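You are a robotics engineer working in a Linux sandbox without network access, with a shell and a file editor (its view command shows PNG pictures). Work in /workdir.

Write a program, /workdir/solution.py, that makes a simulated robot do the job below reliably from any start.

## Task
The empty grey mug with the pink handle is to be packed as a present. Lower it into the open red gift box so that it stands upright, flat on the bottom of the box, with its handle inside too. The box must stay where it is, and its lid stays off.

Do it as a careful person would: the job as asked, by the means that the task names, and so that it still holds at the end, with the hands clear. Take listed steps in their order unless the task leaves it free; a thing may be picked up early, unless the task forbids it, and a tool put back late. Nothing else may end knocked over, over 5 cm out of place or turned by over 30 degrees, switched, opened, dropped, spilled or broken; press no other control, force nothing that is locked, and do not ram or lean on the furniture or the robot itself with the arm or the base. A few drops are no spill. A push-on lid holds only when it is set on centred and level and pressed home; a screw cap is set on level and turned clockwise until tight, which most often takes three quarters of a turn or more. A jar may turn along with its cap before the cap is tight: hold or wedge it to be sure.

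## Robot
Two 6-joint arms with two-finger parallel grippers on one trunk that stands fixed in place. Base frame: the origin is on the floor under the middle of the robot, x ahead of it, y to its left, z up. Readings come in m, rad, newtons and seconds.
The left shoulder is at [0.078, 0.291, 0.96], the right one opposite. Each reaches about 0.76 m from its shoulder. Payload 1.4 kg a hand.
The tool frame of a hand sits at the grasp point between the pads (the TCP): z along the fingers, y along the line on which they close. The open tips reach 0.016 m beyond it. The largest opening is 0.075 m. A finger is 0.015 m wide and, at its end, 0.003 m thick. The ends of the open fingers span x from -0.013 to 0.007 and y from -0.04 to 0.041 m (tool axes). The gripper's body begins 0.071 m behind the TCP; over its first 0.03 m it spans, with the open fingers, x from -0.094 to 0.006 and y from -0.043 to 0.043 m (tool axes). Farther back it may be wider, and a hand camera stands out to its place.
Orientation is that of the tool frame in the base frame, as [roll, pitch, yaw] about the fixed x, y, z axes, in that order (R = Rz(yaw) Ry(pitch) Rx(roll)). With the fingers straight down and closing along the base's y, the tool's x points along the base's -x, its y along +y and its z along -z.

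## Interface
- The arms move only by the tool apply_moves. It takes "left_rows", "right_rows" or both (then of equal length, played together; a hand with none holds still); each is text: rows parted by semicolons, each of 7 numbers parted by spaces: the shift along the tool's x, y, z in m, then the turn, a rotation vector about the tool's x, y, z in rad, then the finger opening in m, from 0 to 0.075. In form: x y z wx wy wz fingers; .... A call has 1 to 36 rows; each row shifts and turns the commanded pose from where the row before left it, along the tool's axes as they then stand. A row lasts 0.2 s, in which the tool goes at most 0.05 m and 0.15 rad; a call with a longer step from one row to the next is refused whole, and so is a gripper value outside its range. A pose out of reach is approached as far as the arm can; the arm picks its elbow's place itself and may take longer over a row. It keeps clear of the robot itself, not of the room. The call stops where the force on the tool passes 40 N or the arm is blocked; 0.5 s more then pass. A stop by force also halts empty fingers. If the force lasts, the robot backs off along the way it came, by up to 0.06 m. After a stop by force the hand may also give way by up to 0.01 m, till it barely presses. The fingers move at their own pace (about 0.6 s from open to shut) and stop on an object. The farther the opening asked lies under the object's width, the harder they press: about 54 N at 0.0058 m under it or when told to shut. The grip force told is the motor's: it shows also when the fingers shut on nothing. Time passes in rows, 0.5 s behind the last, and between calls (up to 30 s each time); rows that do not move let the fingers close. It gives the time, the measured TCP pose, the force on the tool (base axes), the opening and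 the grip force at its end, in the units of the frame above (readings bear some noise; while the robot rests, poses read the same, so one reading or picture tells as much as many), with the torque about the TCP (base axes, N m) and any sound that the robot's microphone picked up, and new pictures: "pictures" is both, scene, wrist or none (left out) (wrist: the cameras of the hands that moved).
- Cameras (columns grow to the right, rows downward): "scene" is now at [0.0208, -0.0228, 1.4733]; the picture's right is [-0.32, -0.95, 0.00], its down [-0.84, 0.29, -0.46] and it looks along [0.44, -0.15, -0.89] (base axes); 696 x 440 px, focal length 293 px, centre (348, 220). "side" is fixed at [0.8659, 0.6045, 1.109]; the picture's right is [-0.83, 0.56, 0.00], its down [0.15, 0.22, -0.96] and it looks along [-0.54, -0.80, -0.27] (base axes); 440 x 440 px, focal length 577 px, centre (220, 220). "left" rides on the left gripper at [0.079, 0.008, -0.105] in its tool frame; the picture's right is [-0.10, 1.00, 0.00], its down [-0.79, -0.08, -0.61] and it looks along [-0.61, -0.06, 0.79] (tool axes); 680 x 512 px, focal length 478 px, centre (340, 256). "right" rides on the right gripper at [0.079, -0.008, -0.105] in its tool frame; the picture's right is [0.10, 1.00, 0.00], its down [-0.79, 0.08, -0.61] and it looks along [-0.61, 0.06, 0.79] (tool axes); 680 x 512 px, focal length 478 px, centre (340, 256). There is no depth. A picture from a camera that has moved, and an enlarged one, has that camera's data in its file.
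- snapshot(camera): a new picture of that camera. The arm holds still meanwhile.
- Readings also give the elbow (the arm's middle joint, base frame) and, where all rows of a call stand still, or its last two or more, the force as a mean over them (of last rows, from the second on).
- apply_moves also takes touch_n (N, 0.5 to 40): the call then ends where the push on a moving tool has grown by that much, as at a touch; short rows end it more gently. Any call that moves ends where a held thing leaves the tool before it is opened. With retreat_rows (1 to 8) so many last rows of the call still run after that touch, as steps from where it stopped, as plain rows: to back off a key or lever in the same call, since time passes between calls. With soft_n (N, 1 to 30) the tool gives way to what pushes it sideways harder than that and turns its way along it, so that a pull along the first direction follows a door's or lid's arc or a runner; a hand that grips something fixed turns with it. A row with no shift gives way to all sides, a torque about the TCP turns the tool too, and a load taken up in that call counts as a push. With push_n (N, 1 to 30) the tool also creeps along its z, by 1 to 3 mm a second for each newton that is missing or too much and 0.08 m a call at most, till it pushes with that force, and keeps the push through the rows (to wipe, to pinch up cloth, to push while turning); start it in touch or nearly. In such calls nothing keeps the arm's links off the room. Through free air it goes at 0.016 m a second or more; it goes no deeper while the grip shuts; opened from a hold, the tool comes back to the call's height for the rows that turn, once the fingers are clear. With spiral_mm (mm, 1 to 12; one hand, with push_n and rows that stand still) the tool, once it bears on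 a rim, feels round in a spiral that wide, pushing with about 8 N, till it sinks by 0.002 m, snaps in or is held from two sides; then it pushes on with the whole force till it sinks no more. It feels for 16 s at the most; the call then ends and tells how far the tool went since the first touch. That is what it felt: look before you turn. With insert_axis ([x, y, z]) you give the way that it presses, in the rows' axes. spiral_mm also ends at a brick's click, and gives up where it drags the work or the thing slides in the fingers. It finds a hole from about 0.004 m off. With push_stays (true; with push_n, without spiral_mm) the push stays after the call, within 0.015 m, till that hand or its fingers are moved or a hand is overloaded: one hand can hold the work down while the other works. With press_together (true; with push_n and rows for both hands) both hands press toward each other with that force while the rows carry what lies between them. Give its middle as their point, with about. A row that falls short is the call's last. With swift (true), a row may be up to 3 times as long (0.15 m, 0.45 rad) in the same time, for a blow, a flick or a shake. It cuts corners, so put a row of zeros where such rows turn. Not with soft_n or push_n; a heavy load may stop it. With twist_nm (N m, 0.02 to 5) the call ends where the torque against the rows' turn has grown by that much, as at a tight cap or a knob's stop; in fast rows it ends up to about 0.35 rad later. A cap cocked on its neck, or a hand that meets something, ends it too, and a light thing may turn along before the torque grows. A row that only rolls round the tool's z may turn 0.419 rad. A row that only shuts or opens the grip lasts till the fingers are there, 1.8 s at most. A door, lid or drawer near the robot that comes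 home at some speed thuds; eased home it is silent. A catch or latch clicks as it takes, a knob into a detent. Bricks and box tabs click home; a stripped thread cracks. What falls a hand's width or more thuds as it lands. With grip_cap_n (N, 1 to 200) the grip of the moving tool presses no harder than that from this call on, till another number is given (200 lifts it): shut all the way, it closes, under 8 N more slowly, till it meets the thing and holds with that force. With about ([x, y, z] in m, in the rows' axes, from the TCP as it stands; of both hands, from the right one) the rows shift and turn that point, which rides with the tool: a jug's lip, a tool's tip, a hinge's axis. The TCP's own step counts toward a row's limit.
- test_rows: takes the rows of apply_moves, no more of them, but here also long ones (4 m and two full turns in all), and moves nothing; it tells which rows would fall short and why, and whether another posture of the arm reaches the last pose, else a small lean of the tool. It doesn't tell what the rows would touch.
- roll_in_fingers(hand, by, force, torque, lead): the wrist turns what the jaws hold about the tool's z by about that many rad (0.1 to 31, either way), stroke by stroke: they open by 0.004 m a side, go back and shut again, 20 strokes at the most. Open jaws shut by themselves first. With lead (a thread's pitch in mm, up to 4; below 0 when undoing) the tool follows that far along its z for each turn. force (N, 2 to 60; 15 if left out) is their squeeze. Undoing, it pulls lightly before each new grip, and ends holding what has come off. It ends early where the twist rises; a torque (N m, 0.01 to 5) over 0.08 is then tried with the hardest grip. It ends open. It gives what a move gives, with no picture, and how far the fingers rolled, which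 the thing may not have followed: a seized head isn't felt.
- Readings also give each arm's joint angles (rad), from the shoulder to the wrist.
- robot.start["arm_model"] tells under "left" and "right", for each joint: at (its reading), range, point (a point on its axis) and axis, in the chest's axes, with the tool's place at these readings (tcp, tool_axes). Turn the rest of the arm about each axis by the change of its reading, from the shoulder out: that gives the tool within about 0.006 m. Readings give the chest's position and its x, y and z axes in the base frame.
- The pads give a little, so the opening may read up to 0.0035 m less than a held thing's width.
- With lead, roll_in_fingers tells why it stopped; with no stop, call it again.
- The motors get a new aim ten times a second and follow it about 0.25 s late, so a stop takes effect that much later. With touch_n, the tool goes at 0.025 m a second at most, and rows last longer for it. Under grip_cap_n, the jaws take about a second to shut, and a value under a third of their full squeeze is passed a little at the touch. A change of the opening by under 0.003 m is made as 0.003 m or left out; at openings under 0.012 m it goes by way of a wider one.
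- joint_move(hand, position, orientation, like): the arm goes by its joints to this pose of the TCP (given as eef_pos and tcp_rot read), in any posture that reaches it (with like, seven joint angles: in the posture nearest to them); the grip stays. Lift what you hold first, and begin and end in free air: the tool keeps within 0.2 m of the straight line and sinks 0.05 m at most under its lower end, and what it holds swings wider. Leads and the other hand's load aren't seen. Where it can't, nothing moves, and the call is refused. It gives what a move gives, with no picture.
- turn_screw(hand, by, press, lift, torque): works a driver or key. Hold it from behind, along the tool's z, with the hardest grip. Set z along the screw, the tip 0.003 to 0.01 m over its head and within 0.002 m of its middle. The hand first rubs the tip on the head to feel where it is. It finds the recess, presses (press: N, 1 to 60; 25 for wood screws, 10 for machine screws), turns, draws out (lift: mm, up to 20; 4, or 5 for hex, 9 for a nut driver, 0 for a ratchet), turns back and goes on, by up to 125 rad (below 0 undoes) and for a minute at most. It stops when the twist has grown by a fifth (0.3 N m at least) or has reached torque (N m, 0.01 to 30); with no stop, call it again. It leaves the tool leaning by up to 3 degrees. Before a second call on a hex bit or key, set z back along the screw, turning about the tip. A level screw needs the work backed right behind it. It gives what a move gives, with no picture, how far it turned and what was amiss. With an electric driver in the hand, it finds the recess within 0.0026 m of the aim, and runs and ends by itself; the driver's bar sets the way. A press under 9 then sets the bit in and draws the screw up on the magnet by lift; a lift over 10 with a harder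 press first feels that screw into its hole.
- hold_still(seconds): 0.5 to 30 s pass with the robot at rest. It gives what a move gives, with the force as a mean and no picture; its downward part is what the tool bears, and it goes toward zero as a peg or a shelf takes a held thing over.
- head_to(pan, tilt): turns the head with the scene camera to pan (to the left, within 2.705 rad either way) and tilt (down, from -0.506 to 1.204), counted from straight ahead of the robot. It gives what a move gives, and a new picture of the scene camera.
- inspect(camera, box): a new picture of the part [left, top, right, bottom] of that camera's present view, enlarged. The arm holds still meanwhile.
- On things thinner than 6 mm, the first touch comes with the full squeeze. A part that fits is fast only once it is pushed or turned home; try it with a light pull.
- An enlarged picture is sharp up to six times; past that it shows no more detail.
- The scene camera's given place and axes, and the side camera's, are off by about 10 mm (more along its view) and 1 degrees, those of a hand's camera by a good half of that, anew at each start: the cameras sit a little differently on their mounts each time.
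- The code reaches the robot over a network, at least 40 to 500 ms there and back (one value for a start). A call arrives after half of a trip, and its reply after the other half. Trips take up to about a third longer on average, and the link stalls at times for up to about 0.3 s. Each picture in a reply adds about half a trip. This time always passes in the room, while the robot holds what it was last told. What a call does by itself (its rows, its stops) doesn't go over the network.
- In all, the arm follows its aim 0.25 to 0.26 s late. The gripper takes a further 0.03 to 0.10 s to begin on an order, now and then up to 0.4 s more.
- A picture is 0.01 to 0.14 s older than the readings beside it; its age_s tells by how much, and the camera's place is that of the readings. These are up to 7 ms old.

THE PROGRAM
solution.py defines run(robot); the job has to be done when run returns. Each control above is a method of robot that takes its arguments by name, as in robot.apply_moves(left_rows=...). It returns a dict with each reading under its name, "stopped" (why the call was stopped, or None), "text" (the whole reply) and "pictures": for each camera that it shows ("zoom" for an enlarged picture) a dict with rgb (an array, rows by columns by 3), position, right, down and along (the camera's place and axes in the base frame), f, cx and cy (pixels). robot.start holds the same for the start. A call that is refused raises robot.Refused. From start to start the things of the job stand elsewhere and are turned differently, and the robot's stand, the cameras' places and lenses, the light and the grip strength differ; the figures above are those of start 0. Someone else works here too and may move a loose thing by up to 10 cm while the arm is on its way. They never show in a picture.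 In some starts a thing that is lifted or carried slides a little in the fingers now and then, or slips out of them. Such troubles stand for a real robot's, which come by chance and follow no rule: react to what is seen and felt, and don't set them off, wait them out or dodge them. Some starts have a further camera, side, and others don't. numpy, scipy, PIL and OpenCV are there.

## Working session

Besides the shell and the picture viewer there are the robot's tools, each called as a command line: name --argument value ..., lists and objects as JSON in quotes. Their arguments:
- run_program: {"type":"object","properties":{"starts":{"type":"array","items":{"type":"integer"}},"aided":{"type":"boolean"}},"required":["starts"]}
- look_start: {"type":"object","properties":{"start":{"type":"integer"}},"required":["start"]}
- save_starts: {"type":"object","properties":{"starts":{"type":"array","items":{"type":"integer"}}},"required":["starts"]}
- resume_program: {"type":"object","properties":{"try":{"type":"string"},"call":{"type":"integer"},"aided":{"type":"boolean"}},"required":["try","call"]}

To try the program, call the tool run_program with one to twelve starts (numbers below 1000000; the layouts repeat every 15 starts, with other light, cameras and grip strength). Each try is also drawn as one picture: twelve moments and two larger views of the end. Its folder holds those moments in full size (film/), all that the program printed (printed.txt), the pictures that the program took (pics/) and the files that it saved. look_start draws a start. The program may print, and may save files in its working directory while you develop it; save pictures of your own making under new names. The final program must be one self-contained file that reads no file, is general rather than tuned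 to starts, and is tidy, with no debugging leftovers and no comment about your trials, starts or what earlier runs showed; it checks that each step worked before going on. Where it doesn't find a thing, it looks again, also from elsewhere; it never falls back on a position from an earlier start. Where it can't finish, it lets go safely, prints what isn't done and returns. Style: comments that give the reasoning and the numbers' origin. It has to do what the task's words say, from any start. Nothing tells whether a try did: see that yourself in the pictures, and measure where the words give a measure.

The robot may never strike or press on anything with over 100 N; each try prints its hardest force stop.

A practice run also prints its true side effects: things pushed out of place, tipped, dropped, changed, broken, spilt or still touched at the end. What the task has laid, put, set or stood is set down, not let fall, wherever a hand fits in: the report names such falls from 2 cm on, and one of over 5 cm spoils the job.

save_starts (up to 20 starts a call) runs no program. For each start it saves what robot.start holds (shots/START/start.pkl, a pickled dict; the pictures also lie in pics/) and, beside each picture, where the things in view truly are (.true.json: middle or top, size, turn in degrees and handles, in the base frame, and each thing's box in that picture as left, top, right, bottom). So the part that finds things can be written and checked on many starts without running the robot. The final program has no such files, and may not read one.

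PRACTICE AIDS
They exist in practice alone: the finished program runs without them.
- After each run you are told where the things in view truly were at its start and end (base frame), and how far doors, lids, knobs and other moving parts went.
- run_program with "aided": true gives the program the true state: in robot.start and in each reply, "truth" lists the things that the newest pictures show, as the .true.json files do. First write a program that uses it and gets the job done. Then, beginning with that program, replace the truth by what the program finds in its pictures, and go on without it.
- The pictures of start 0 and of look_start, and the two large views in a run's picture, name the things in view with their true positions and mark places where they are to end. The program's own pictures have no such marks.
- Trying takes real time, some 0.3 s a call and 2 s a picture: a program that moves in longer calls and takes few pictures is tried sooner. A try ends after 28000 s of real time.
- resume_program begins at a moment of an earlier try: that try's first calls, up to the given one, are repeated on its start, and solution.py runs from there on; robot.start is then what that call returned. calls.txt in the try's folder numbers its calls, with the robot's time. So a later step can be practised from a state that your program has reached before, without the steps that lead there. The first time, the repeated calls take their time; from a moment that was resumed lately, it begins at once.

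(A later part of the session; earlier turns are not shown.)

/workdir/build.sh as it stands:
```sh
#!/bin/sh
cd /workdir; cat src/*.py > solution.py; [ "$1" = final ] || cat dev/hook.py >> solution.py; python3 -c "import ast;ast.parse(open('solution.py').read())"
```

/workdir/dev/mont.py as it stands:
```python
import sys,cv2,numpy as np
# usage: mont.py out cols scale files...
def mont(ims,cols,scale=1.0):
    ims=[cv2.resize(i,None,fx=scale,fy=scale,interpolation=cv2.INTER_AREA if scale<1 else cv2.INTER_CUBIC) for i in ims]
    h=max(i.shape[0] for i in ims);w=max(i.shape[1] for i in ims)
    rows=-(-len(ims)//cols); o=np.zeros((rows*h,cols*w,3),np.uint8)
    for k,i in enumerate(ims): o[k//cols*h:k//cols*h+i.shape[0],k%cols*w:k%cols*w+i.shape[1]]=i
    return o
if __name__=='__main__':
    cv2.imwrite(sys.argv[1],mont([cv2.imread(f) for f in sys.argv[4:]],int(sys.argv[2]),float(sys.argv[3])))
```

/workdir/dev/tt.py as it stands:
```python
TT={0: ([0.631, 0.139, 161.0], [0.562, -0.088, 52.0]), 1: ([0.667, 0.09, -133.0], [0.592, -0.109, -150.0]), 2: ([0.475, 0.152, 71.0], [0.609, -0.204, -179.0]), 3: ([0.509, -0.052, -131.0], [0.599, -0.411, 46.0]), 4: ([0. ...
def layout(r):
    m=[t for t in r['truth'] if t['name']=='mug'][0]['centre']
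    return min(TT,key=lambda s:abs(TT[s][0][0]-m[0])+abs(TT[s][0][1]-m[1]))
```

View /workdir/runs/020_start212/film.png

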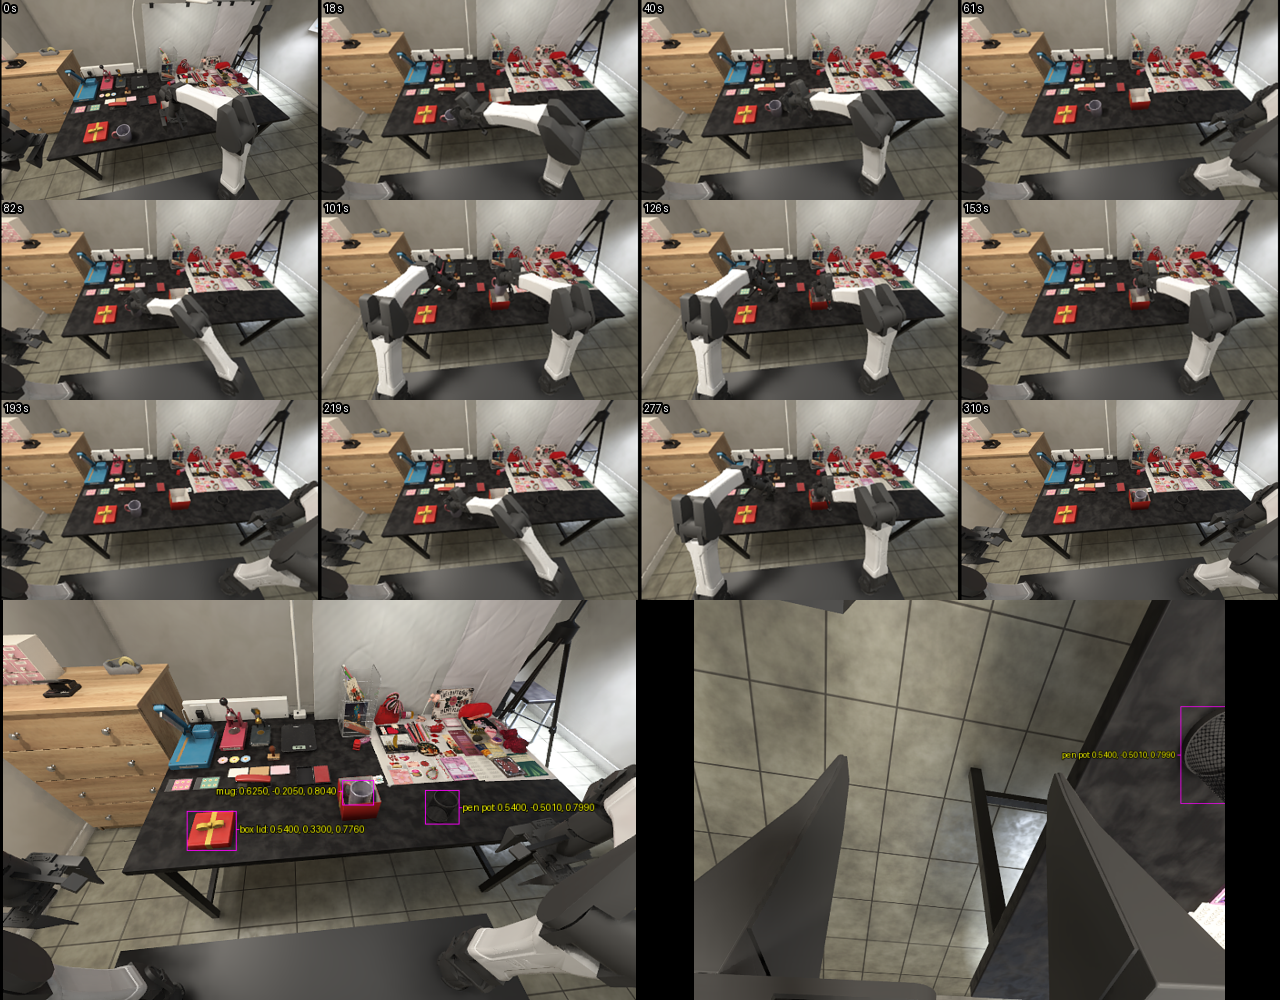

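View /workdir/runs/020_start210/film.png

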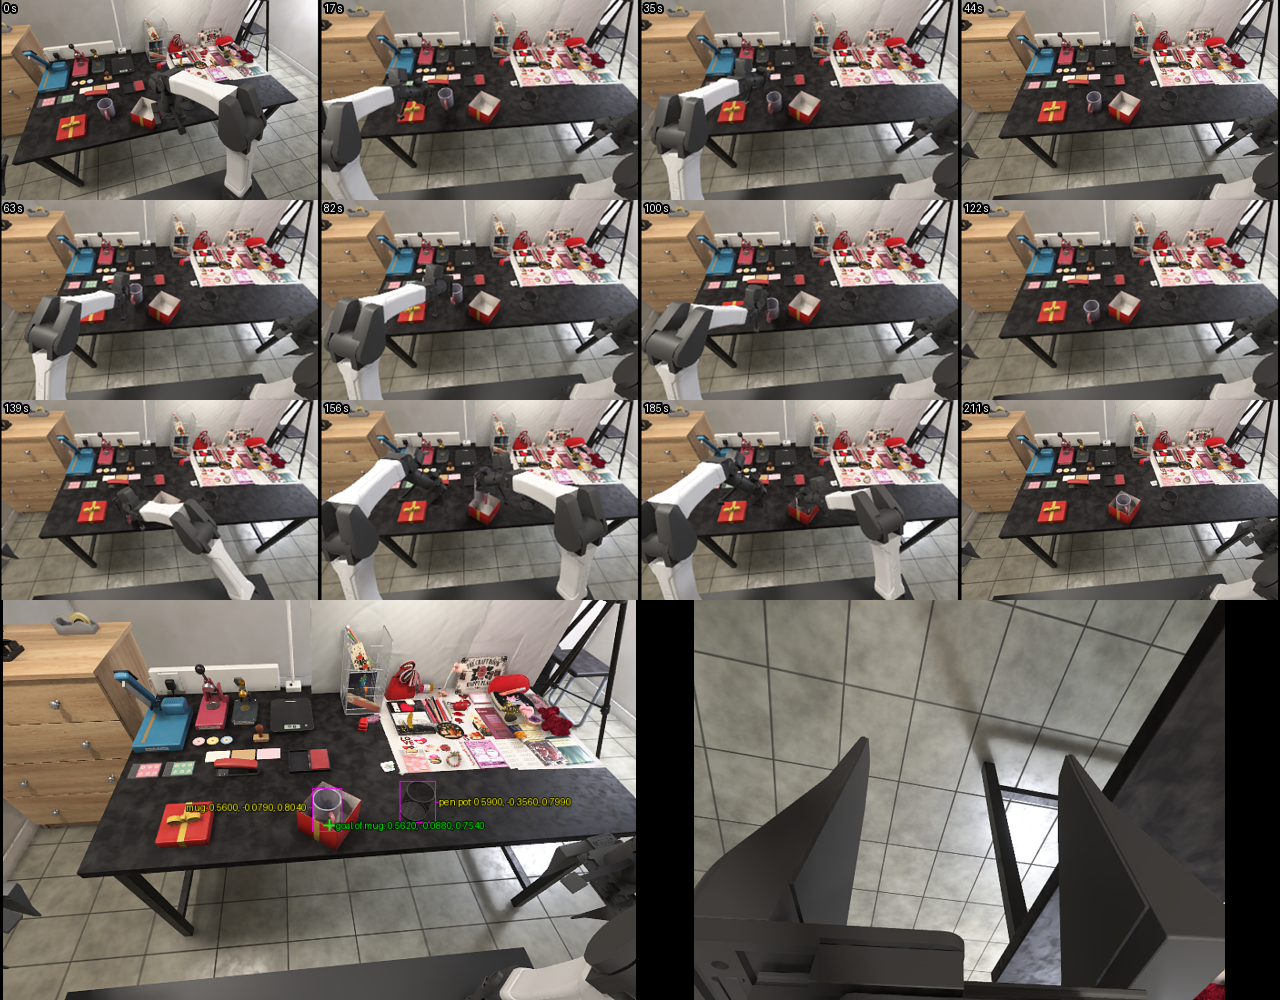

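```bash
cd /workdir && ./build.sh && ls runs/020_start210/pics runs/020_start212/pics | tr '\n' ' '
```

```text
runs/020_start210/pics: 000_left.json 000_left.png 000_right.json 000_right.png 000_scene.json 000_scene.png 000_side.json 000_side.png 002_left.json 002_left.png 005_right.json 005_right.png 006_scene.json 006_scene.png 007_zoom.json 007_zoom.png 008_zoom.json 008_zoom.png 009_zoom.json 009_zoom.png 012_zoom.json 012_zoom.png 013_left.json 013_left.png 015_left.json 015_left.png 033_scene.json 033_scene.png 034_zoom.json 034_zoom.png 035_zoom.json 035_zoom.png 036_zoom.json 036_zoom.png 039_zoom.json 039_zoom.png 040_left.json 040_left.png 042_left.json 042_left.png 054_scene.json 054_scene.png 055_zoom.json 055_zoom.png 056_zoom.json 056_zoom.png 057_zoom.json 057_zoom.png 060_zoom.json 060_zoom.png 061_left.json 061_left.png 063_left.json 063_left.png 094_scene.json 094_scene.png 095_zoom.json 095_zoom.png 096_zoom.json 096_zoom.png 097_zoom.json 097_zoom.png 100_zoom.json 100_zoom.png 101_right.json 101_right.png 103_right.json 103_right.png 117_left.json 117_left.png 119_left.json 119_left.png 120_zoom.json 120_zoom.png 121_left.json 121_left.png 125_zoom.json 125_zoom.png 126_left.json 126_left.png 131_zoom.json 131_zoom.png 132_left.json 132_left.png 137_zoom.json 137_zoom.png 138_left.json 138_left.png 144_zoom.json 144_zoom.png 145_left.json 145_left.png 162_scene.json 162_scene.png 163_zoom.json 163_zoom.png  runs/020_start212/pics: 000_left.json 000_left.png 000_right.json 000_right.png 000_scene.json 000_scene.png 000_side.json 000_side.png 002_left.json 002_left.png 005_right.json 005_right.png 006_scene.json 006_scene.png 007_zoom.json 007_zoom.png 008_zoom.json 008_zoom.png 009_zoom.json 009_zoom.png 012_zoom.json 012_zoom.png 013_right.json 013_right.png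 015_right.json 015_right.png 021_scene.json 021_scene.png 022_zoom.json 022_zoom.png 023_zoom.json 023_zoom.png 024_zoom.json 024_zoom.png 027_zoom.json 027_zoom.png 028_right.json 028_right.png 030_right.json 030_right.png 043_scene.json 043_scene.png 044_zoom.json 044_zoom.png 045_zoom.json 045_zoom.png 046_zoom.json 046_zoom.png 049_zoom.json 049_zoom.png 050_right.json 050_right.png 052_right.json 052_right.png 071_left.json 071_left.png 073_left.json 073_left.png 074_zoom.json 074_zoom.png 075_left.json 075_left.png 079_zoom.json 079_zoom.png 080_left.json 080_left.png 084_zoom.json 084_zoom.png 086_left.json 086_left.png 092_zoom.json 092_zoom.png 093_left.json 093_left.png 099_zoom.json 099_zoom.png 100_left.json 100_left.png 104_zoom.json 104_zoom.png 105_left.json 105_left.png 111_zoom.json 111_zoom.png 112_left.json 112_left.png 149_scene.json 149_scene.png 150_zoom.json 150_zoom.png 151_zoom.json 151_zoom.png 152_zoom.json 152_zoom.png 154_zoom.json 154_zoom.png 155_right.json 155_right.png 158_right.json 158_right.png 176_left.json 176_left.png 178_left.json 178_left.png 179_zoom.json 179_zoom.png 180_left.json 180_left.png 184_zoom.json 184_zoom.png 185_left.json 185_left.png 193_zoom.json 193_zoom.png 194_left.json 194_left.png 198_zoom.json 198_zoom.png 199_left.json 199_left.png 206_zoom.json 206_zoom.png 207_left.json 207_left.png 212_zoom.json 212_zoom.png 213_left.json 213_left.png 216_zoom.json 216_zoom.png 217_left.json 217_left.png 222_zoom.json 222_zoom.png 223_left.json 223_left.png 238_scene.json 238_scene.png 239_zoom.json 239_zoom.png 
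```

run_program --starts '[210,212]' --aided true

```text
start 210: the program ran to its end; ended at 103 s after 72 calls; force stops 0; side effects: none; picture: runs/024_start210/film.png
truly, at the start (base frame, m): mug middle [0.631, 0.139, 0.8], turned 161.0 degrees; gift box top [0.562, -0.088, 0.754], turned 52.0 degrees; gift box middle [0.562, -0.088, 0.798], turned 52.0 degrees; pen pot middle [0.59, -0.356, 0.799], turned -90.0 degrees; box lid middle [0.59, 0.33, 0.776], turned -90.0 degrees
truly, at the end (base frame, m): mug middle [0.559, -0.085, 0.804], turned 167.0 degrees; gift box top [0.562, -0.088, 0.754], turned 52.0 degrees; pen pot middle [0.59, -0.356, 0.799], turned -90.0 degrees; box lid middle [0.59, 0.33, 0.776], turned -90.0 degrees
truly, parts that move: stapler arm turns from 0 (shut) to 9 (open) degrees: -0 at the start, -0 to -0 on the way, -0 at the end; ink pad lid turns from 0 (shut) to 180 (open) degrees: 180 at the start, 180 to 180 on the way, 180 at the end
Done: the mug stands in the box, handle inside, and the hands are clear.
calls 72 cpu 7

start 212: the program ran to its end; ended at 124 s after 77 calls; force stops 0; side effects: none; picture: runs/024_start212/film.png
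truly, at the start (base frame, m): mug middle [0.475, 0.152, 0.8], turned 71.0 degrees; gift box middle [0.609, -0.204, 0.798], turned -179.0 degrees; box lid middle [0.54, 0.33, 0.776], turned -90.0 degrees; pen pot middle [0.54, -0.501, 0.799], turned -90.0 degrees
truly, at the end (base frame, m): mug middle [0.621, -0.205, 0.804], turned 27.0 degrees; pen pot middle [0.54, -0.501, 0.799], turned -90.0 degrees; box lid middle [0.54, 0.33, 0.776], turned -90.0 degrees
truly, parts that move: stapler arm turns from 0 (shut) to 9 (open) degrees: -0 at the start, -0 to -0 on the way, -0 at the end; ink pad lid turns from 0 (shut) to 180 (open) degrees: 180 at the start, 180 to 180 on the way, 180 at the end; kitchen scale tare button slides from 0 (shut) to 2 (open) mm: -0 at the start, -0 to -0 on the way, -0 at the end; punch button slides from 0 (shut) to 6 (open) mm: -0 at the start, -0 to -0 on the way, -0 at the end
Starting over: the mug is no longer under the hand.
Done: the mug stands in the box, handle inside, and the hands are clear.
calls 77 cpu 8
```

```bash
cd /workdir && awk '{printf "%s:%s ",$1,substr($4,1,5)}' runs/020_start212/calls.txt | cut -c1-1500; echo; cut -c1-220 runs/024_start212/detail.txt | grep -v '^fit'
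```

```text
1:apply 2:snaps 3:apply 4:snaps 5:head_ 6:inspe 7:inspe 8:inspe 9:apply 10:inspe 11:snaps 12:apply 13:snaps 14:apply 15:apply 16:apply 17:head_ 18:inspe 19:inspe 20:inspe 21:apply 22:inspe 23:snaps 24:apply 25:snaps 26:apply 27:apply 28:apply 29:apply 30:apply 31:apply 32:apply 33:apply 34:apply 35:head_ 36:inspe 37:inspe 38:inspe 39:apply 40:inspe 41:snaps 42:apply 43:snaps 44:apply 45:apply 46:apply 47:apply 48:apply 49:apply 50:apply 51:apply 52:apply 53:apply 54:apply 55:apply 56:apply 57:snaps 58:apply 59:snaps 60:inspe 61:snaps 62:apply 63:apply 64:inspe 65:snaps 66:apply 67:apply 68:apply 69:inspe 70:snaps 71:apply 72:apply 73:apply 74:apply 75:inspe 76:snaps 77:apply 78:apply 79:apply 80:apply 81:inspe 82:snaps 83:apply 84:apply 85:apply 86:inspe 87:snaps 88:apply 89:apply 90:apply 91:apply 92:inspe 93:snaps 94:apply 95:apply 96:apply 97:apply 98:apply 99:apply 100:apply 101:apply 102:apply 103:apply 104:apply 105:apply 106:apply 107:apply 108:apply 109:apply 110:apply 111:apply 112:apply 113:apply 114:apply 115:apply 116:apply 117:apply 118:apply 119:apply 120:apply 121:apply 122:apply 123:apply 124:head_ 125:inspe 126:inspe 127:inspe 128:apply 129:inspe 130:snaps 131:apply 132:snaps 133:apply 134:apply 135:apply 136:apply 137:apply 138:apply 139:apply 140:apply 141:apply 142:apply 143:apply 144:apply 145:apply 146:apply 147:apply 148:snaps 149:apply 150:snaps 151:inspe 152:snaps 153:apply 154:apply 155:apply 156:inspe 157:snaps 158:apply 159:apply 160:apply 161:appl

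 > survey packed False ('mug', [0.475, 0.152, 0.8], 71.0, 0, 0.75)
 > plan cost 3.5 right side 1 tilt 48 swing -0 handle 45 play 12.9
  ## take trouble: the mug is no longer under the hand
Starting over: the mug is no longer under the hand.
 > survey packed False ('mug', [0.504, 0.071, 0.8], 72.0, 0, 0.75)
 > plan cost 2.7 right side 1 tilt 44 swing 8 handle 46 play 12.5
 > take c30 t51 mug [498.0, 46.0, 751.0] inbox [-107.6, 256.1, 1.1] yaw 92 lean 0.0 w 7.4 Fz 2.2 spare 95 TRUE mug [505.0, 71.0] y73 tilt 0 foot 0 box [609.0, -204.0] y-179 clear -274
 > rise at [75.0, -90.0] to box 278 -> 169 gap 151/182 room 84/57 spare 95 -> gap 61/96 room 156/138 spare 81
 > lift c31 t53 mug [492.0, 41.0, 757.0] inbox [-113.2, 251.6, 7.4] yaw 92 lean 1.8 w 7.4 Fz -6.0 spare 91 TRUE mug [499.0, 68.0] y73 tilt 2 foot 1 box [609.0, -204.0] y-179 clear -271
 > carry c33 t56 mug [572.0, -36.0, 792.0] inbox [-33.8, 173.4, 42.9] yaw 80 lean 1.7 w 7.4 Fz -3.1 spare 75 off [-0.6, 7.8, 16.8] TRUE mug [582.0, -13.0] y62 tilt 3 foot 40 box [609.0, -204.0] y-179 clear -189
 > carry c36 t63 mug [598.0, -209.0, 891.0] inbox [-9.6, 0.2, 141.5] yaw 44 lean 2.4 w 7.4 Fz -3.4 spare 48 off [-0.6, 7.8, 9.3] TRUE mug [619.0, -198.0] y25 tilt 5 foot 137 box [609.0, -204.0] y-179 clear 9
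 > watch c42 t71 mug [602.0, -207.0, 890.0] inbox [-5.1, 2.3, 140.7] yaw 46 lean 5.0 w 7.4 Fz -5.3 spare 48 TRUE mug [620.0, -198.0] y25 tilt 5 foot 137 box [609.0, -204.0] y-179 clear 9
 > steer c45 t77 mug [599.0, -219.0, 869.0] inbox [-8.5, -10.0, 119.7] yaw 46 lean 0.3 w 7.4 Fz -0.7 spare 53 off [-0.7, -1.2, -0.5] TRUE mug [618.0, -209.0] y25 tilt 0 foot 119 box [609.0, -204.0] y-179 clear 8
 > watch c47 t77 mug [600.0, -222.0, 869.0] inbox [-7.1, -12.6, 119.1] yaw 46 lean 0.4 w 7.4 Fz -0.7 spare 53 TRUE mug [618.0, -209.0] y25 tilt 0 foot 119 box [609.0, -204.0] y-179 clear 8
 > steer c49 t80 mug [599.0, -218.0, 851.0] inbox [-7.7, -8.6, 101.3] yaw 46 lean 0.3 w 7.4 Fz -1.4 spare 59 off [0.2, 0.1, -0.9] TRUE mug [617.0, -205.0] y25 tilt 1 foot 101 box [609.0, -204.0] y-179 clear 12
 > watch c51 t80 mug [599.0, -218.0, 851.0] inbox [-7.6, -9.1, 101.5] yaw 46 lean 0.5 w 7.4 Fz -1.4 spare 59 TRUE mug [617.0, -205.0] y25 tilt 1 foot 101 box [609.0, -204.0] y-179 clear 12
 > steer c54 t86 mug [599.0, -217.0, 814.0] inbox [-7.6, -8.0, 65.0] yaw 46 lean 0.2 w 7.4 Fz -0.2 spare 74 off [0.2, 0.8, 1.0] TRUE mug [617.0, -202.0] y25 tilt 0 foot 66 box [609.0, -204.0] y-179 clear 13
 > watch c56 t86 mug [598.0, -215.0, 815.0] inbox [-8.6, -6.1, 65.3] yaw 46 lean 0.3 w 7.4 Fz -0.2 spare 74 TRUE mug [617.0, -202.0] y25 tilt 0 foot 65 box [609.0, -204.0] y-179 clear 13
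 > steer c60 t94 mug [599.0, -218.0, 775.0] inbox [-7.9, -9.1, 25.5] yaw 46 lean 0.1 w 7.4 Fz -0.3 spare 87 off [-0.1, -0.3, -0.5] TRUE mug [617.0, -206.0] y26 tilt 0 foot 26 box [609.0, -204.0] y-179 clear 11
 > watch c62 t94 mug [598.0, -219.0, 776.0] inbox [-8.7, -9.6, 26.4] yaw 45 lean 0.8 w 7.4 Fz -0.3 spare 87 TRUE mug [617.0, -206.0] y26 tilt 0 foot 26 box [609.0, -204.0] y-179 clear 11
 > let_go c71 t108 mug [598.0, -220.0, 795.0] inbox [-8.4, -10.8, 45.1] yaw 46 lean 1.0 w 20.3 Fz -3.1 spare 82 TRUE mug [621.0, -205.0] y27 tilt 0 foot 4 box [609.0, -204.0] y-179 clear 11
 > survey packed True ('mug', [0.621, -0.205, 0.804], 27.0, 0, 0.754)
Done: the mug stands in the box, handle inside, and the hands are clear.
calls 77 cpu 8
```

resume_program --try "020_start212" --call 16 --aided true

```text
start 212: the program ran to its end; ended at 131 s after 68 calls; force stops 0; side effects: none; picture: runs/025_start212/film.png
truly, at the start (base frame, m): mug middle [0.475, 0.152, 0.8], turned 71.0 degrees; gift box middle [0.609, -0.204, 0.798], turned -179.0 degrees; box lid middle [0.54, 0.33, 0.776], turned -90.0 degrees; pen pot middle [0.54, -0.501, 0.799], turned -90.0 degrees
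truly, at the end (base frame, m): mug middle [0.623, -0.203, 0.804], turned 25.0 degrees; pen pot middle [0.54, -0.501, 0.799], turned -90.0 degrees; box lid middle [0.54, 0.33, 0.776], turned -90.0 degrees
truly, parts that move: stapler arm turns from 0 (shut) to 9 (open) degrees: -0 at the start, -0 to -0 on the way, -0 at the end; ink pad lid turns from 0 (shut) to 180 (open) degrees: 180 at the start, 180 to 180 on the way, 180 at the end; kitchen scale tare button slides from 0 (shut) to 2 (open) mm: -0 at the start, -0 to -0 on the way, -0 at the end; punch button slides from 0 (shut) to 6 (open) mm: -0 at the start, -0 to -0 on the way, -0 at the end
Done: the mug stands in the box, handle inside, and the hands are clear.
calls 68 cpu 7
```

resume_program --try "020_start210" --call 26 --aided true

```text
start 210: the program ran to its end; ended at 214 s after 148 calls; force stops 0; side effects: mug tipped; picture: runs/026_start210/film.png
truly, at the start (base frame, m): mug middle [0.631, 0.139, 0.8], turned 161.0 degrees; gift box top [0.562, -0.088, 0.754], turned 52.0 degrees; gift box middle [0.562, -0.088, 0.798], turned 52.0 degrees; pen pot middle [0.59, -0.356, 0.799], turned -90.0 degrees; box lid middle [0.59, 0.33, 0.776], turned -90.0 degrees
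truly, at the end (base frame, m): mug middle [0.603, 0.199, 0.776], turned -164.0 degrees; gift box top [0.562, -0.088, 0.754], turned 52.0 degrees
truly, parts that move: stapler arm turns from 0 (shut) to 9 (open) degrees: -0 at the start, -0 to -0 on the way, -0 at the end; ink pad lid turns from 0 (shut) to 180 (open) degrees: 180 at the start, 180 to 180 on the way, 180 at the end; kitchen scale tare button slides from 0 (shut) to 2 (open) mm: -0 at the start, -0 to -0 on the way, -0 at the end
Starting over: the fingers don't hold the mug's wall.
Starting over: the left arm was stopped (stopped in row 3 (left hand): the held thing left the tool; the commanded pose is now the measured one).
Starting over: I can't find the mug standing upright.
Starting over: I can't find the mug standing upright.
Not done: the mug is not packed (I can't find the mug standing upright).
calls 148 cpu 20
```

```bash
cd /workdir && grep -v '^fit' runs/026_start210/detail.txt | cut -c1-230
```

```text
 > survey packed False ('mug', [0.602, 0.096, 0.8], 135.0, 0, 0.75)
 > plan cost 10.7 left side 1 tilt 60 swing 32 handle 145 play 12.4
  ## take trouble: the fingers don't hold the mug's wall
Starting over: the fingers don't hold the mug's wall.
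 > survey packed False ('mug', [0.669, 0.09, 0.8], 135.0, 0, 0.75)
 > plan cost 16.3 left side 1 tilt 64 swing 32 handle 143 play 11.8
 > staging cost 11.1 left tilt 56 to [533.9, 86.5, 750.3] 119
 > take c36 t96 mug [669.0, 71.0, 750.0] inbox [201.9, 7.4, 0.6] yaw 103 lean 0.0 w 8.5 Fz 2.4 spare 59 TRUE mug [668.0, 92.0] y134 tilt 1 foot -1 box [562.0, -88.0] y52 clear -184
 > lift c37 t99 mug [668.0, 73.0, 757.0] inbox [202.1, 8.9, 7.4] yaw 103 lean 0.5 w 7.6 Fz -5.6 spare 57 TRUE mug [669.0, 92.0] y137 tilt 3 foot -2 box [562.0, -88.0] y52 clear -185
 > carry c39 t103 mug [541.0, 86.0, 780.0] inbox [133.9, 116.4, 30.3] yaw 68 lean 1.4 w 7.2 Fz -4.5 spare 140 off [7.4, -0.4, 4.7] TRUE mug [552.0, 99.0] y103 tilt 5 foot 23 box [562.0, -88.0] y52 clear -119
 > let_go c53 t121 mug [528.0, 85.0, 793.0] inbox [124.9, 126.3, 43.5] yaw 67 lean 2.1 w 20.3 Fz -2.6 spare 131 TRUE mug [553.0, 97.0] y105 tilt 0 foot 0 box [562.0, -88.0] y52 clear -118
 > survey packed False ('mug', [0.553, 0.097, 0.8], 105.0, 0, 0.75)
 > plan cost 7.5 left side 1 tilt 56 swing 24 handle 126 play 12.8
 > take c69 t146 mug [545.0, 73.0, 751.0] inbox [127.8, 104.8, 1.1] yaw 73 lean 0.0 w 8.4 Fz 2.3 spare 174 TRUE mug [553.0, 98.0] y103 tilt 1 foot 0 box [562.0, -88.0] y52 clear -118
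 > rise at [45.0, 0.0] to box 165 -> 171 gap 26/58 room 93/96 spare 174 -> gap 51/84 room 138/129 spare 133
 > lift c70 t148 mug [541.0, 76.0, 762.0] inbox [127.3, 110.3, 13.0] yaw 73 lean 0.9 w 8.3 Fz -5.9 spare 172 TRUE mug [549.0, 102.0] y103 tilt 2 foot 8 box [562.0, -88.0] y52 clear -124
   !! 72 apply_moves stopped in row 3 (left hand): the held thing left the tool; the commanded pose is now the measured one ['stopped in row 3 (left hand): the held thing left the tool; the commanded pose is now the measured one']
  ## carry trouble: the left arm was stopped (stopped in row 3 (left hand): the held thing left the tool; the commanded pose is now the measured one)
Starting over: the left arm was stopped (stopped in row 3 (left hand): the held thing left the tool; the commanded pose is now the measured one).
  ## survey trouble: I can't find the mug standing upright
Starting over: I can't find the mug standing upright.
  ## survey trouble: I can't find the mug standing upright
Starting over: I can't find the mug standing upright.
  ## survey trouble: I can't find the mug standing upright
Not done: the mug is not packed (I can't find the mug standing upright).
calls 148 cpu 20
```

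View /workdir/runs/026_start210/film.png

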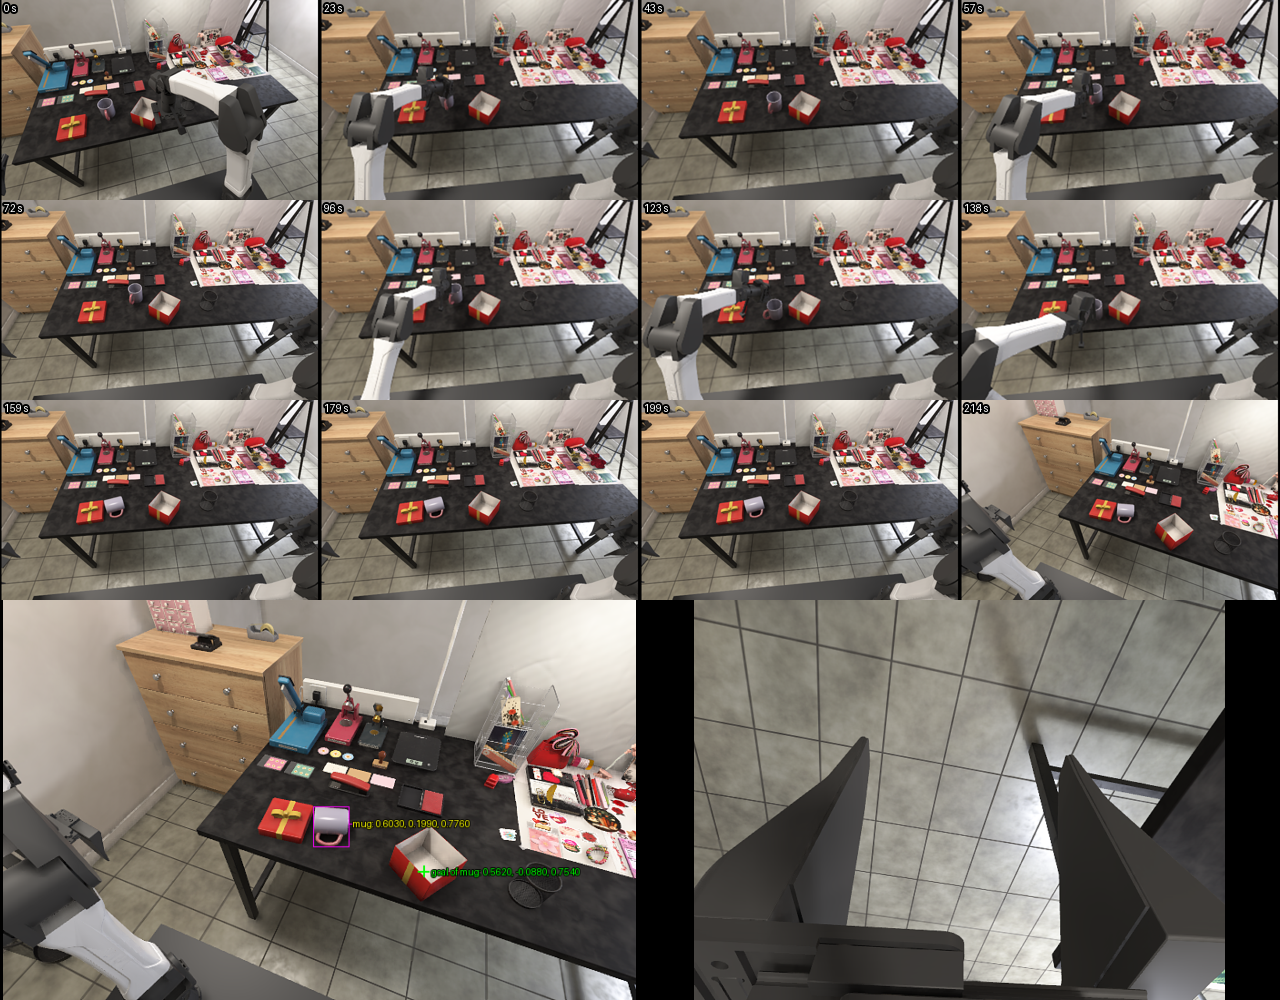

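```bash
cd /workdir && cat dev/so.py | head -40; cat dev/load.py; python3 dev/p1.py; ls runs | cut -d_ -f1 | uniq -c | tr '\n' ' '
```

```text
exec(open('dev/load.py').read())
def mugT(r):
    for t in r.get('truth') or []:
        if t['name']=='mug' and 'centre' in t: return t
tot=0
for d in sorted(glob.glob('runs/'+sys.argv[1])):
    try: start,log=pickle.load(open(d+'/log.pkl','rb'))
    except Exception: continue
    g=None; n_g=0
    for c,(n,k,r) in enumerate(log):
        if n!='apply_moves': continue
        h='left' if 'left_rows' in k else 'right'
        rows=np.array([[float(v) for v in x.split()] for x in k[h+'_rows'].split(';')])
        if rows[0,6]==0 and g is None: g=dict(h=h,t=r['clock'],p=np.array(r[h+'_eef_pos']),path=0,last=np.array(r[h+'_eef_pos']),w=[r[h+'_grip_width']],m=mugT(r)); n_g+=1; tot+=1; continue
        if g and h==g['h']:
            p=np.array(r[h+'_eef_pos']); g['path']+=np.linalg.norm(p-g['last']); g['last']=p
            if r['stopped'] and 'left the tool' in r['stopped']:
                m=mugT(r); m2=[mugT(x[2]) for x in log[c+1:c+6] if mugT(x[2])]; m2=m2[-1] if m2 else None; mb=mugT(log[c-1][2])
                print('%-12s c%-3d grip#%d t+%.1f path %3.0f up %3.0f across %3.0f row %s/%d step %.0f w %s before tilt %s foot %s -> after %s'%(d[5:],c+1,n_g,r['clock']-g['t'],g['path']*1e3,(p-g['p'])[2]*1e3,np.linalg.norm((p-g['p'])[:2])*1e3,r['stopped'].split()[3],len(rows),np.linalg.norm(rows[0,:3])*1e3,np.round(np.array(g['w'])*1e3,1)[-3:],mb and mb['tilt'],mb and round(mb['foot_top_z'][0]*1e3-750),m2 and (np.round((np.array(m2['centre'])-g['m']['centre'])*1e3).astype(int).tolist(),m2['tilt']) if g['m'] else None)); g=None
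            elif rows[0,6]>0: g=None
            else: g['w'].append(r[h+'_grip_width'])
print(tot,'grips')
import glob,sys,pickle,json
sys.path.insert(0,'/workdir/dev')
for _f in sorted(glob.glob('/workdir/src/*.py')): exec(compile(open(_f).read(),_f,'exec'))
from tt import TT
from mont import mont
np.set_printoptions(precision=4, suppress=True, linewidth=170)
def draw(cam,things,pic=None,crop=None):
    pic=pic or cam.pictures[0]; im=pic.rgb[...,::-1].copy(); al=[]
    for t in things:
        _,u,n,K=visible_marks(cam,pic,t,things)
        if not len(u): continue
        w=max(0.0009*pixels_per_metre(cam,pic,t),1.5); off,st=find_edges(pic,u,n,K,w); al.append(u)
        for p,o,s in zip(u,off,st): cv2.circle(im,tuple(np.round(p*8).astype(int)),10,(0,255,0) if s>3 and abs(o)<=w else (255,0,255),-1,cv2.LINE_AA,3)
    if crop and al:
        u=np.vstack(al); a=np.maximum(u.min(0)-crop,0).astype(int); b=(u.max(0)+crop).astype(int); im=im[a[1]:b[1],a[0]:b[0]]
    return im
def tool(r,h): return Pose(r[h+'_eef_pos'],Rotation.from_euler('xyz',r[h+'_tcp_rot']).as_matrix())
def now_at(start,log,c):
    n=dict(start)
    for _,_,r in log[:c]: n.update(r)
    return n
0 cost  11.1 ( 0.4)  left side -1 tilt 60 swing -32  -0 handle -135 play 13.1 spare 66 41 gap 19  0.3s
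1 cost  22.2 (10.6)  left side  1 tilt 64 swing -16  16 handle  -83 play 8.4 spare 34 36 gap 16  0.2s
2 cost   4.2 ( 0.5) right side  1 tilt 48 swing   8   4 handle   34 play 12.7 spare 40 82 gap 27  0.4s
3 cost   1.3 ( 0.8) right side -1 tilt 40 swing  12 -12 handle -156 play 13.1 spare 55 41 gap 31  0.2s
4 cost  18.7 ( 1.9) right side -1 tilt 64 swing -12  16 handle -116 play 13.3 spare 21 65 gap 16  0.2s
5 cost  15.1 ( 2.3) right side  1 tilt 64 swing  -0  16 handle   15 play 12.5 spare 37 99 gap 16  0.3s
6 cost  29.5 (14.9)  left side  1 tilt 68 swing -28  20 handle  -29 play 9.3 spare 73 25 gap 13  0.3s
7 cost   8.5 ( 2.0) right side  1 tilt 56 swing   0  24 handle  124 play 12.5 spare 38 156 gap 22  0.6s
8 cost   9.0 ( 0.5)  left side  1 tilt 56 swing -32   8 handle  115 play 12.9 spare 52 44 gap 22  0.2s
9 cost   4.7 ( 1.3) right side -1 tilt 48 swing -16  20 handle -128 play 13.0 spare 35 50 gap 27  0.2s
10 none 0.2s
11 cost   9.5 ( 1.5)  left side -1 tilt 56 swing -20  -8 handle  -23 play 12.5 spare 139 37 gap 22  0.4s
12 cost   6.7 ( 0.9) right side  1 tilt 52 swing  12  16 handle   17 play 13.0 spare 35 87 gap 25  0.1s
13 cost   7.1 ( 1.4) right side -1 tilt 56 swing  -4  20 handle  -46 play 12.7 spare 42 96 gap 22  0.2s
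14 cost  19.2 ( 3.8) right side -1 tilt 64 swing -20 -28 handle  -52 play 12.4 spare 26 190 gap 16  0.1s
      1 002       4 003       4 004       1 005       1 006       4 007       6 008       6 009       9 010      12 011      12 012      12 013      12 014      12 015       1 016       1 017       1 018      12 019      12 020       1 021       1 022       1 023       2 024       1 025       1 026 
```

```bash
cd /workdir && grep -c . runs/026_start210/detail.txt; grep '^fit' runs/026_start210/detail.txt | head -12 | cut -c1-200; grep -l "left the tool" runs/*/printed.txt runs/*/detail.txt 2>/dev/null | cut -d/ -f2 | uniq | tr '\n' ' '
```

```text
109
fit mount 1.00 [-1.3, -1.6, -7.5]
fit mount 0.95 [-2.5, -2.3, -1.2]
fit001 c4 find_box | 1.00/124 p[565.2, -87.7, 747.8] y51 l1.0 d[9.2, -7.7, -2.2]
fit002 c4 find_mug | 0.14/93 p[540.7, -82.7, 734.1] y51 l1.2 d[-24.5, 5.0, -17.7] | 1.00/124
fit003 c5 find_mug | 0.98/148 p[617.9, 80.9, 753.3] y-0 l1.5 d[-7.1, -4.1, 3.3] | 1.00/45
fit004 c5 survey | 1.00/169 p[547.9, -90.8, 749.6] y51 l0.0 d[-17.3, -3.1, -0.4] | 0.91/357 p[602.4, 77.7, 750.4] y155 l0.0 d[-15.5, -3.2, 0.4] | cam[1.0, 0.0, 14.0] [-0.3, 1.4, 0.0]
fit005 c9 locate_hand | 1.00/111 | cam[-9.0, -1.0, -1.0] [1.9, 1.9, -0.2]
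fit006 c11 locate_hand | 0.92/36 | cam[-3.0, -21.0, -14.0] [-0.5, -1.5, 4.8]
fit007 c23 find_box | 1.00/124 p[565.3, -87.7, 747.8] y51 l1.1 d[17.4, 3.1, -1.8]
fit008 c23 find_mug | 0.10/97 p[535.5, -80.0, 738.3] y51 l1.1 d[-29.8, 7.7, -13.5] | 1.00/120
fit009 c24 find_mug | 0.95/148 p[683.1, 74.9, 754.4] y-0 l1.4 d[-6.9, -5.1, 4.4] | 1.00/27
fit010 c24 survey | 1.00/151 p[549.0, -91.2, 749.7] y52 l0.0 d[-16.3, -3.5, -0.3] | 0.88/303 p[668.9, 71.5, 750.3] y155 l0.0 d[-14.2, -3.5, 0.3] | cam[1.0, 0.0, 13.0] [-0.3, 1.3, 0.0]
007_start2 008_start1 008_start5 009_start1 009_start6 010_start1 010_start11 010_start5 011_start25 012_start35 012_start37 014_start53 014_start59 014_start60 015_start111 015_start113 015_start115 019_start69 019_start70 020_start210 020_start211 020_start213 026_start210 009_start1 009_start6 010_start1 010_start11 010_start5 011_start25 012_start35 012_start37 014_start53 014_start59 014_start60 019_start69 019_start70 026_start210 
```

```bash
cd /workdir && python3 dev/so.py '0[012]*' | cut -c1-200; ls runs/026_start210/pics | head -20 | tr '\n' ' '; python3 dev/mont.py /tmp/m.png 3 0.6 runs/026_start210/fit005* runs/026_start210/fit006* runs/026_start210/fit009*; grep -h "locate_hand" runs/01[1-9]*/detail.txt runs/02[45]*/detail.txt | awk '{print $5}' | cut -d/ -f2 | sort -n | head -30 | tr '\n' ' '
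```

```text
007_start2   c18  grip#1 t+4.7 path 114 up 110 across   7 row 6/8 step 15 w [7.7 7.7] before tilt 2 foot 0 -> after None
008_start1   c38  grip#1 t+3.8 path 112 up 111 across   5 row 6/8 step 15 w [9.2 8.9] before tilt 5 foot 2 -> after ([22, 20, -5], 0)
008_start5   c19  grip#1 t+4.1 path 101 up  99 across   7 row 5/8 step 14 w [10.7  7.8] before tilt 5 foot -1 -> after ([-12, 13, -1], 0)
009_start1   c55  grip#1 t+5.6 path  71 up  53 across  38 row 6/11 step 8 w [8.4 8.4 8.4] before tilt 1 foot 17 -> after ([-12, 16, -1], 0)
009_start6   c24  grip#1 t+8.5 path 184 up  53 across 155 row 16/16 step 10 w [6.5 6.5 6.5] before tilt 2 foot 20 -> after ([-87, -87, 0], 0)
010_start1   c322 grip#6 t+5.0 path 152 up 152 across   2 row 8/8 step 14 w [9.2 8.9] before tilt 2 foot 6 -> after ([20, -70, -1], 0)
010_start1   c363 grip#7 t+3.9 path 114 up 113 across   5 row 6/8 step 14 w [13.2  7.8] before tilt 7 foot -5 -> after ([1, 53, 0], 0)
010_start1   c382 grip#8 t+4.1 path 116 up 115 across   3 row 6/8 step 15 w [9.5 8.6] before tilt 2 foot 0 -> after ([15, -39, 0], 0)
010_start11  c19  grip#1 t+4.8 path 114 up 112 across   4 row 6/8 step 14 w [8.4 8.2] before tilt 1 foot 5 -> after ([-27, -20, 0], 0)
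010_start5   c154 grip#3 t+4.3 path 122 up 121 across   5 row 6/8 step 14 w [10.7  8.4] before tilt 4 foot 0 -> after ([-25, 36, 0], 0)
011_start25  c24  grip#1 t+5.8 path  81 up  58 across  45 row 8/11 step 7 w [8.1 8.1 8.1] before tilt 1 foot 19 -> after ([-24, 25, -1], 0)
012_start35  c20  grip#1 t+3.9 path  81 up  79 across   8 row 4/9 step 14 w [8.2 7.7] before tilt 0 foot 1 -> after ([-7, 0, -1], 0)
012_start37  c20  grip#1 t+6.8 path 237 up 160 across 102 row 6/18 step 17 w [7.8 7.8 7.8] before tilt 2 foot 131 -> after ([7157, -6849, -60764], 66)
014_start53  c21  grip#1 t+3.6 path  94 up  90 across   4 row 5/9 step 14 w [7. 7.] before tilt 1 foot 0 -> after ([38, 5, 0], 0)
014_start59  c74  grip#3 t+4.6 path 167 up 166 across   5 row 9/9 step 14 w [8.8 7.4] before tilt 2 foot 1 -> after ([17, 43, -24], 89)
014_start60  c27  grip#1 t+5.4 path 129 up 128 across   4 row 7/9 step 14 w [7. 7.] before tilt 1 foot 2 -> after ([-22, 71, 0], 0)
019_start69  c24  grip#1 t+4.2 path  68 up  49 across  35 row 2/2 step 17 w [7.8 7.8 7.8] before tilt 1 foot 23 -> after ([14, 7, 0], 0)
019_start69  c45  grip#2 t+9.9 path 349 up 146 across 149 row 11/12 step 17 w [7.5 7.5 7.5] before tilt 1 foot 123 -> after ([5, -209, -9], 89)
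019_start70  c55  grip#2 t+6.7 path 125 up  81 across  79 row 5/5 step 16 w [8.4 8.2 8.2] before tilt 2 foot 22 -> after ([34, 28, 0], 0)
026_start210 c72  grip#3 t+4.6 path  91 up  59 across  52 row 3/3 step 16 w [8.4 8.3 8.3] before tilt 2 foot 21 -> after ([50, 101, -24], 89)
160 grips
034_left.json 034_left.png 035_right.json 035_right.png 036_scene.json 036_scene.png 037_zoom.json 037_zoom.png 038_zoom.json 038_zoom.png 039_zoom.json 039_zoom.png 042_zoom.json 042_zoom.png 043_left.json 043_left.png 045_left.json 045_left.png 059_scene.json 059_scene.png 30 31 31 33 36 37 82 88 101 102 102 102 102 103 103 103 103 104 104 104 104 104 104 104 104 105 105 105 105 105 
```

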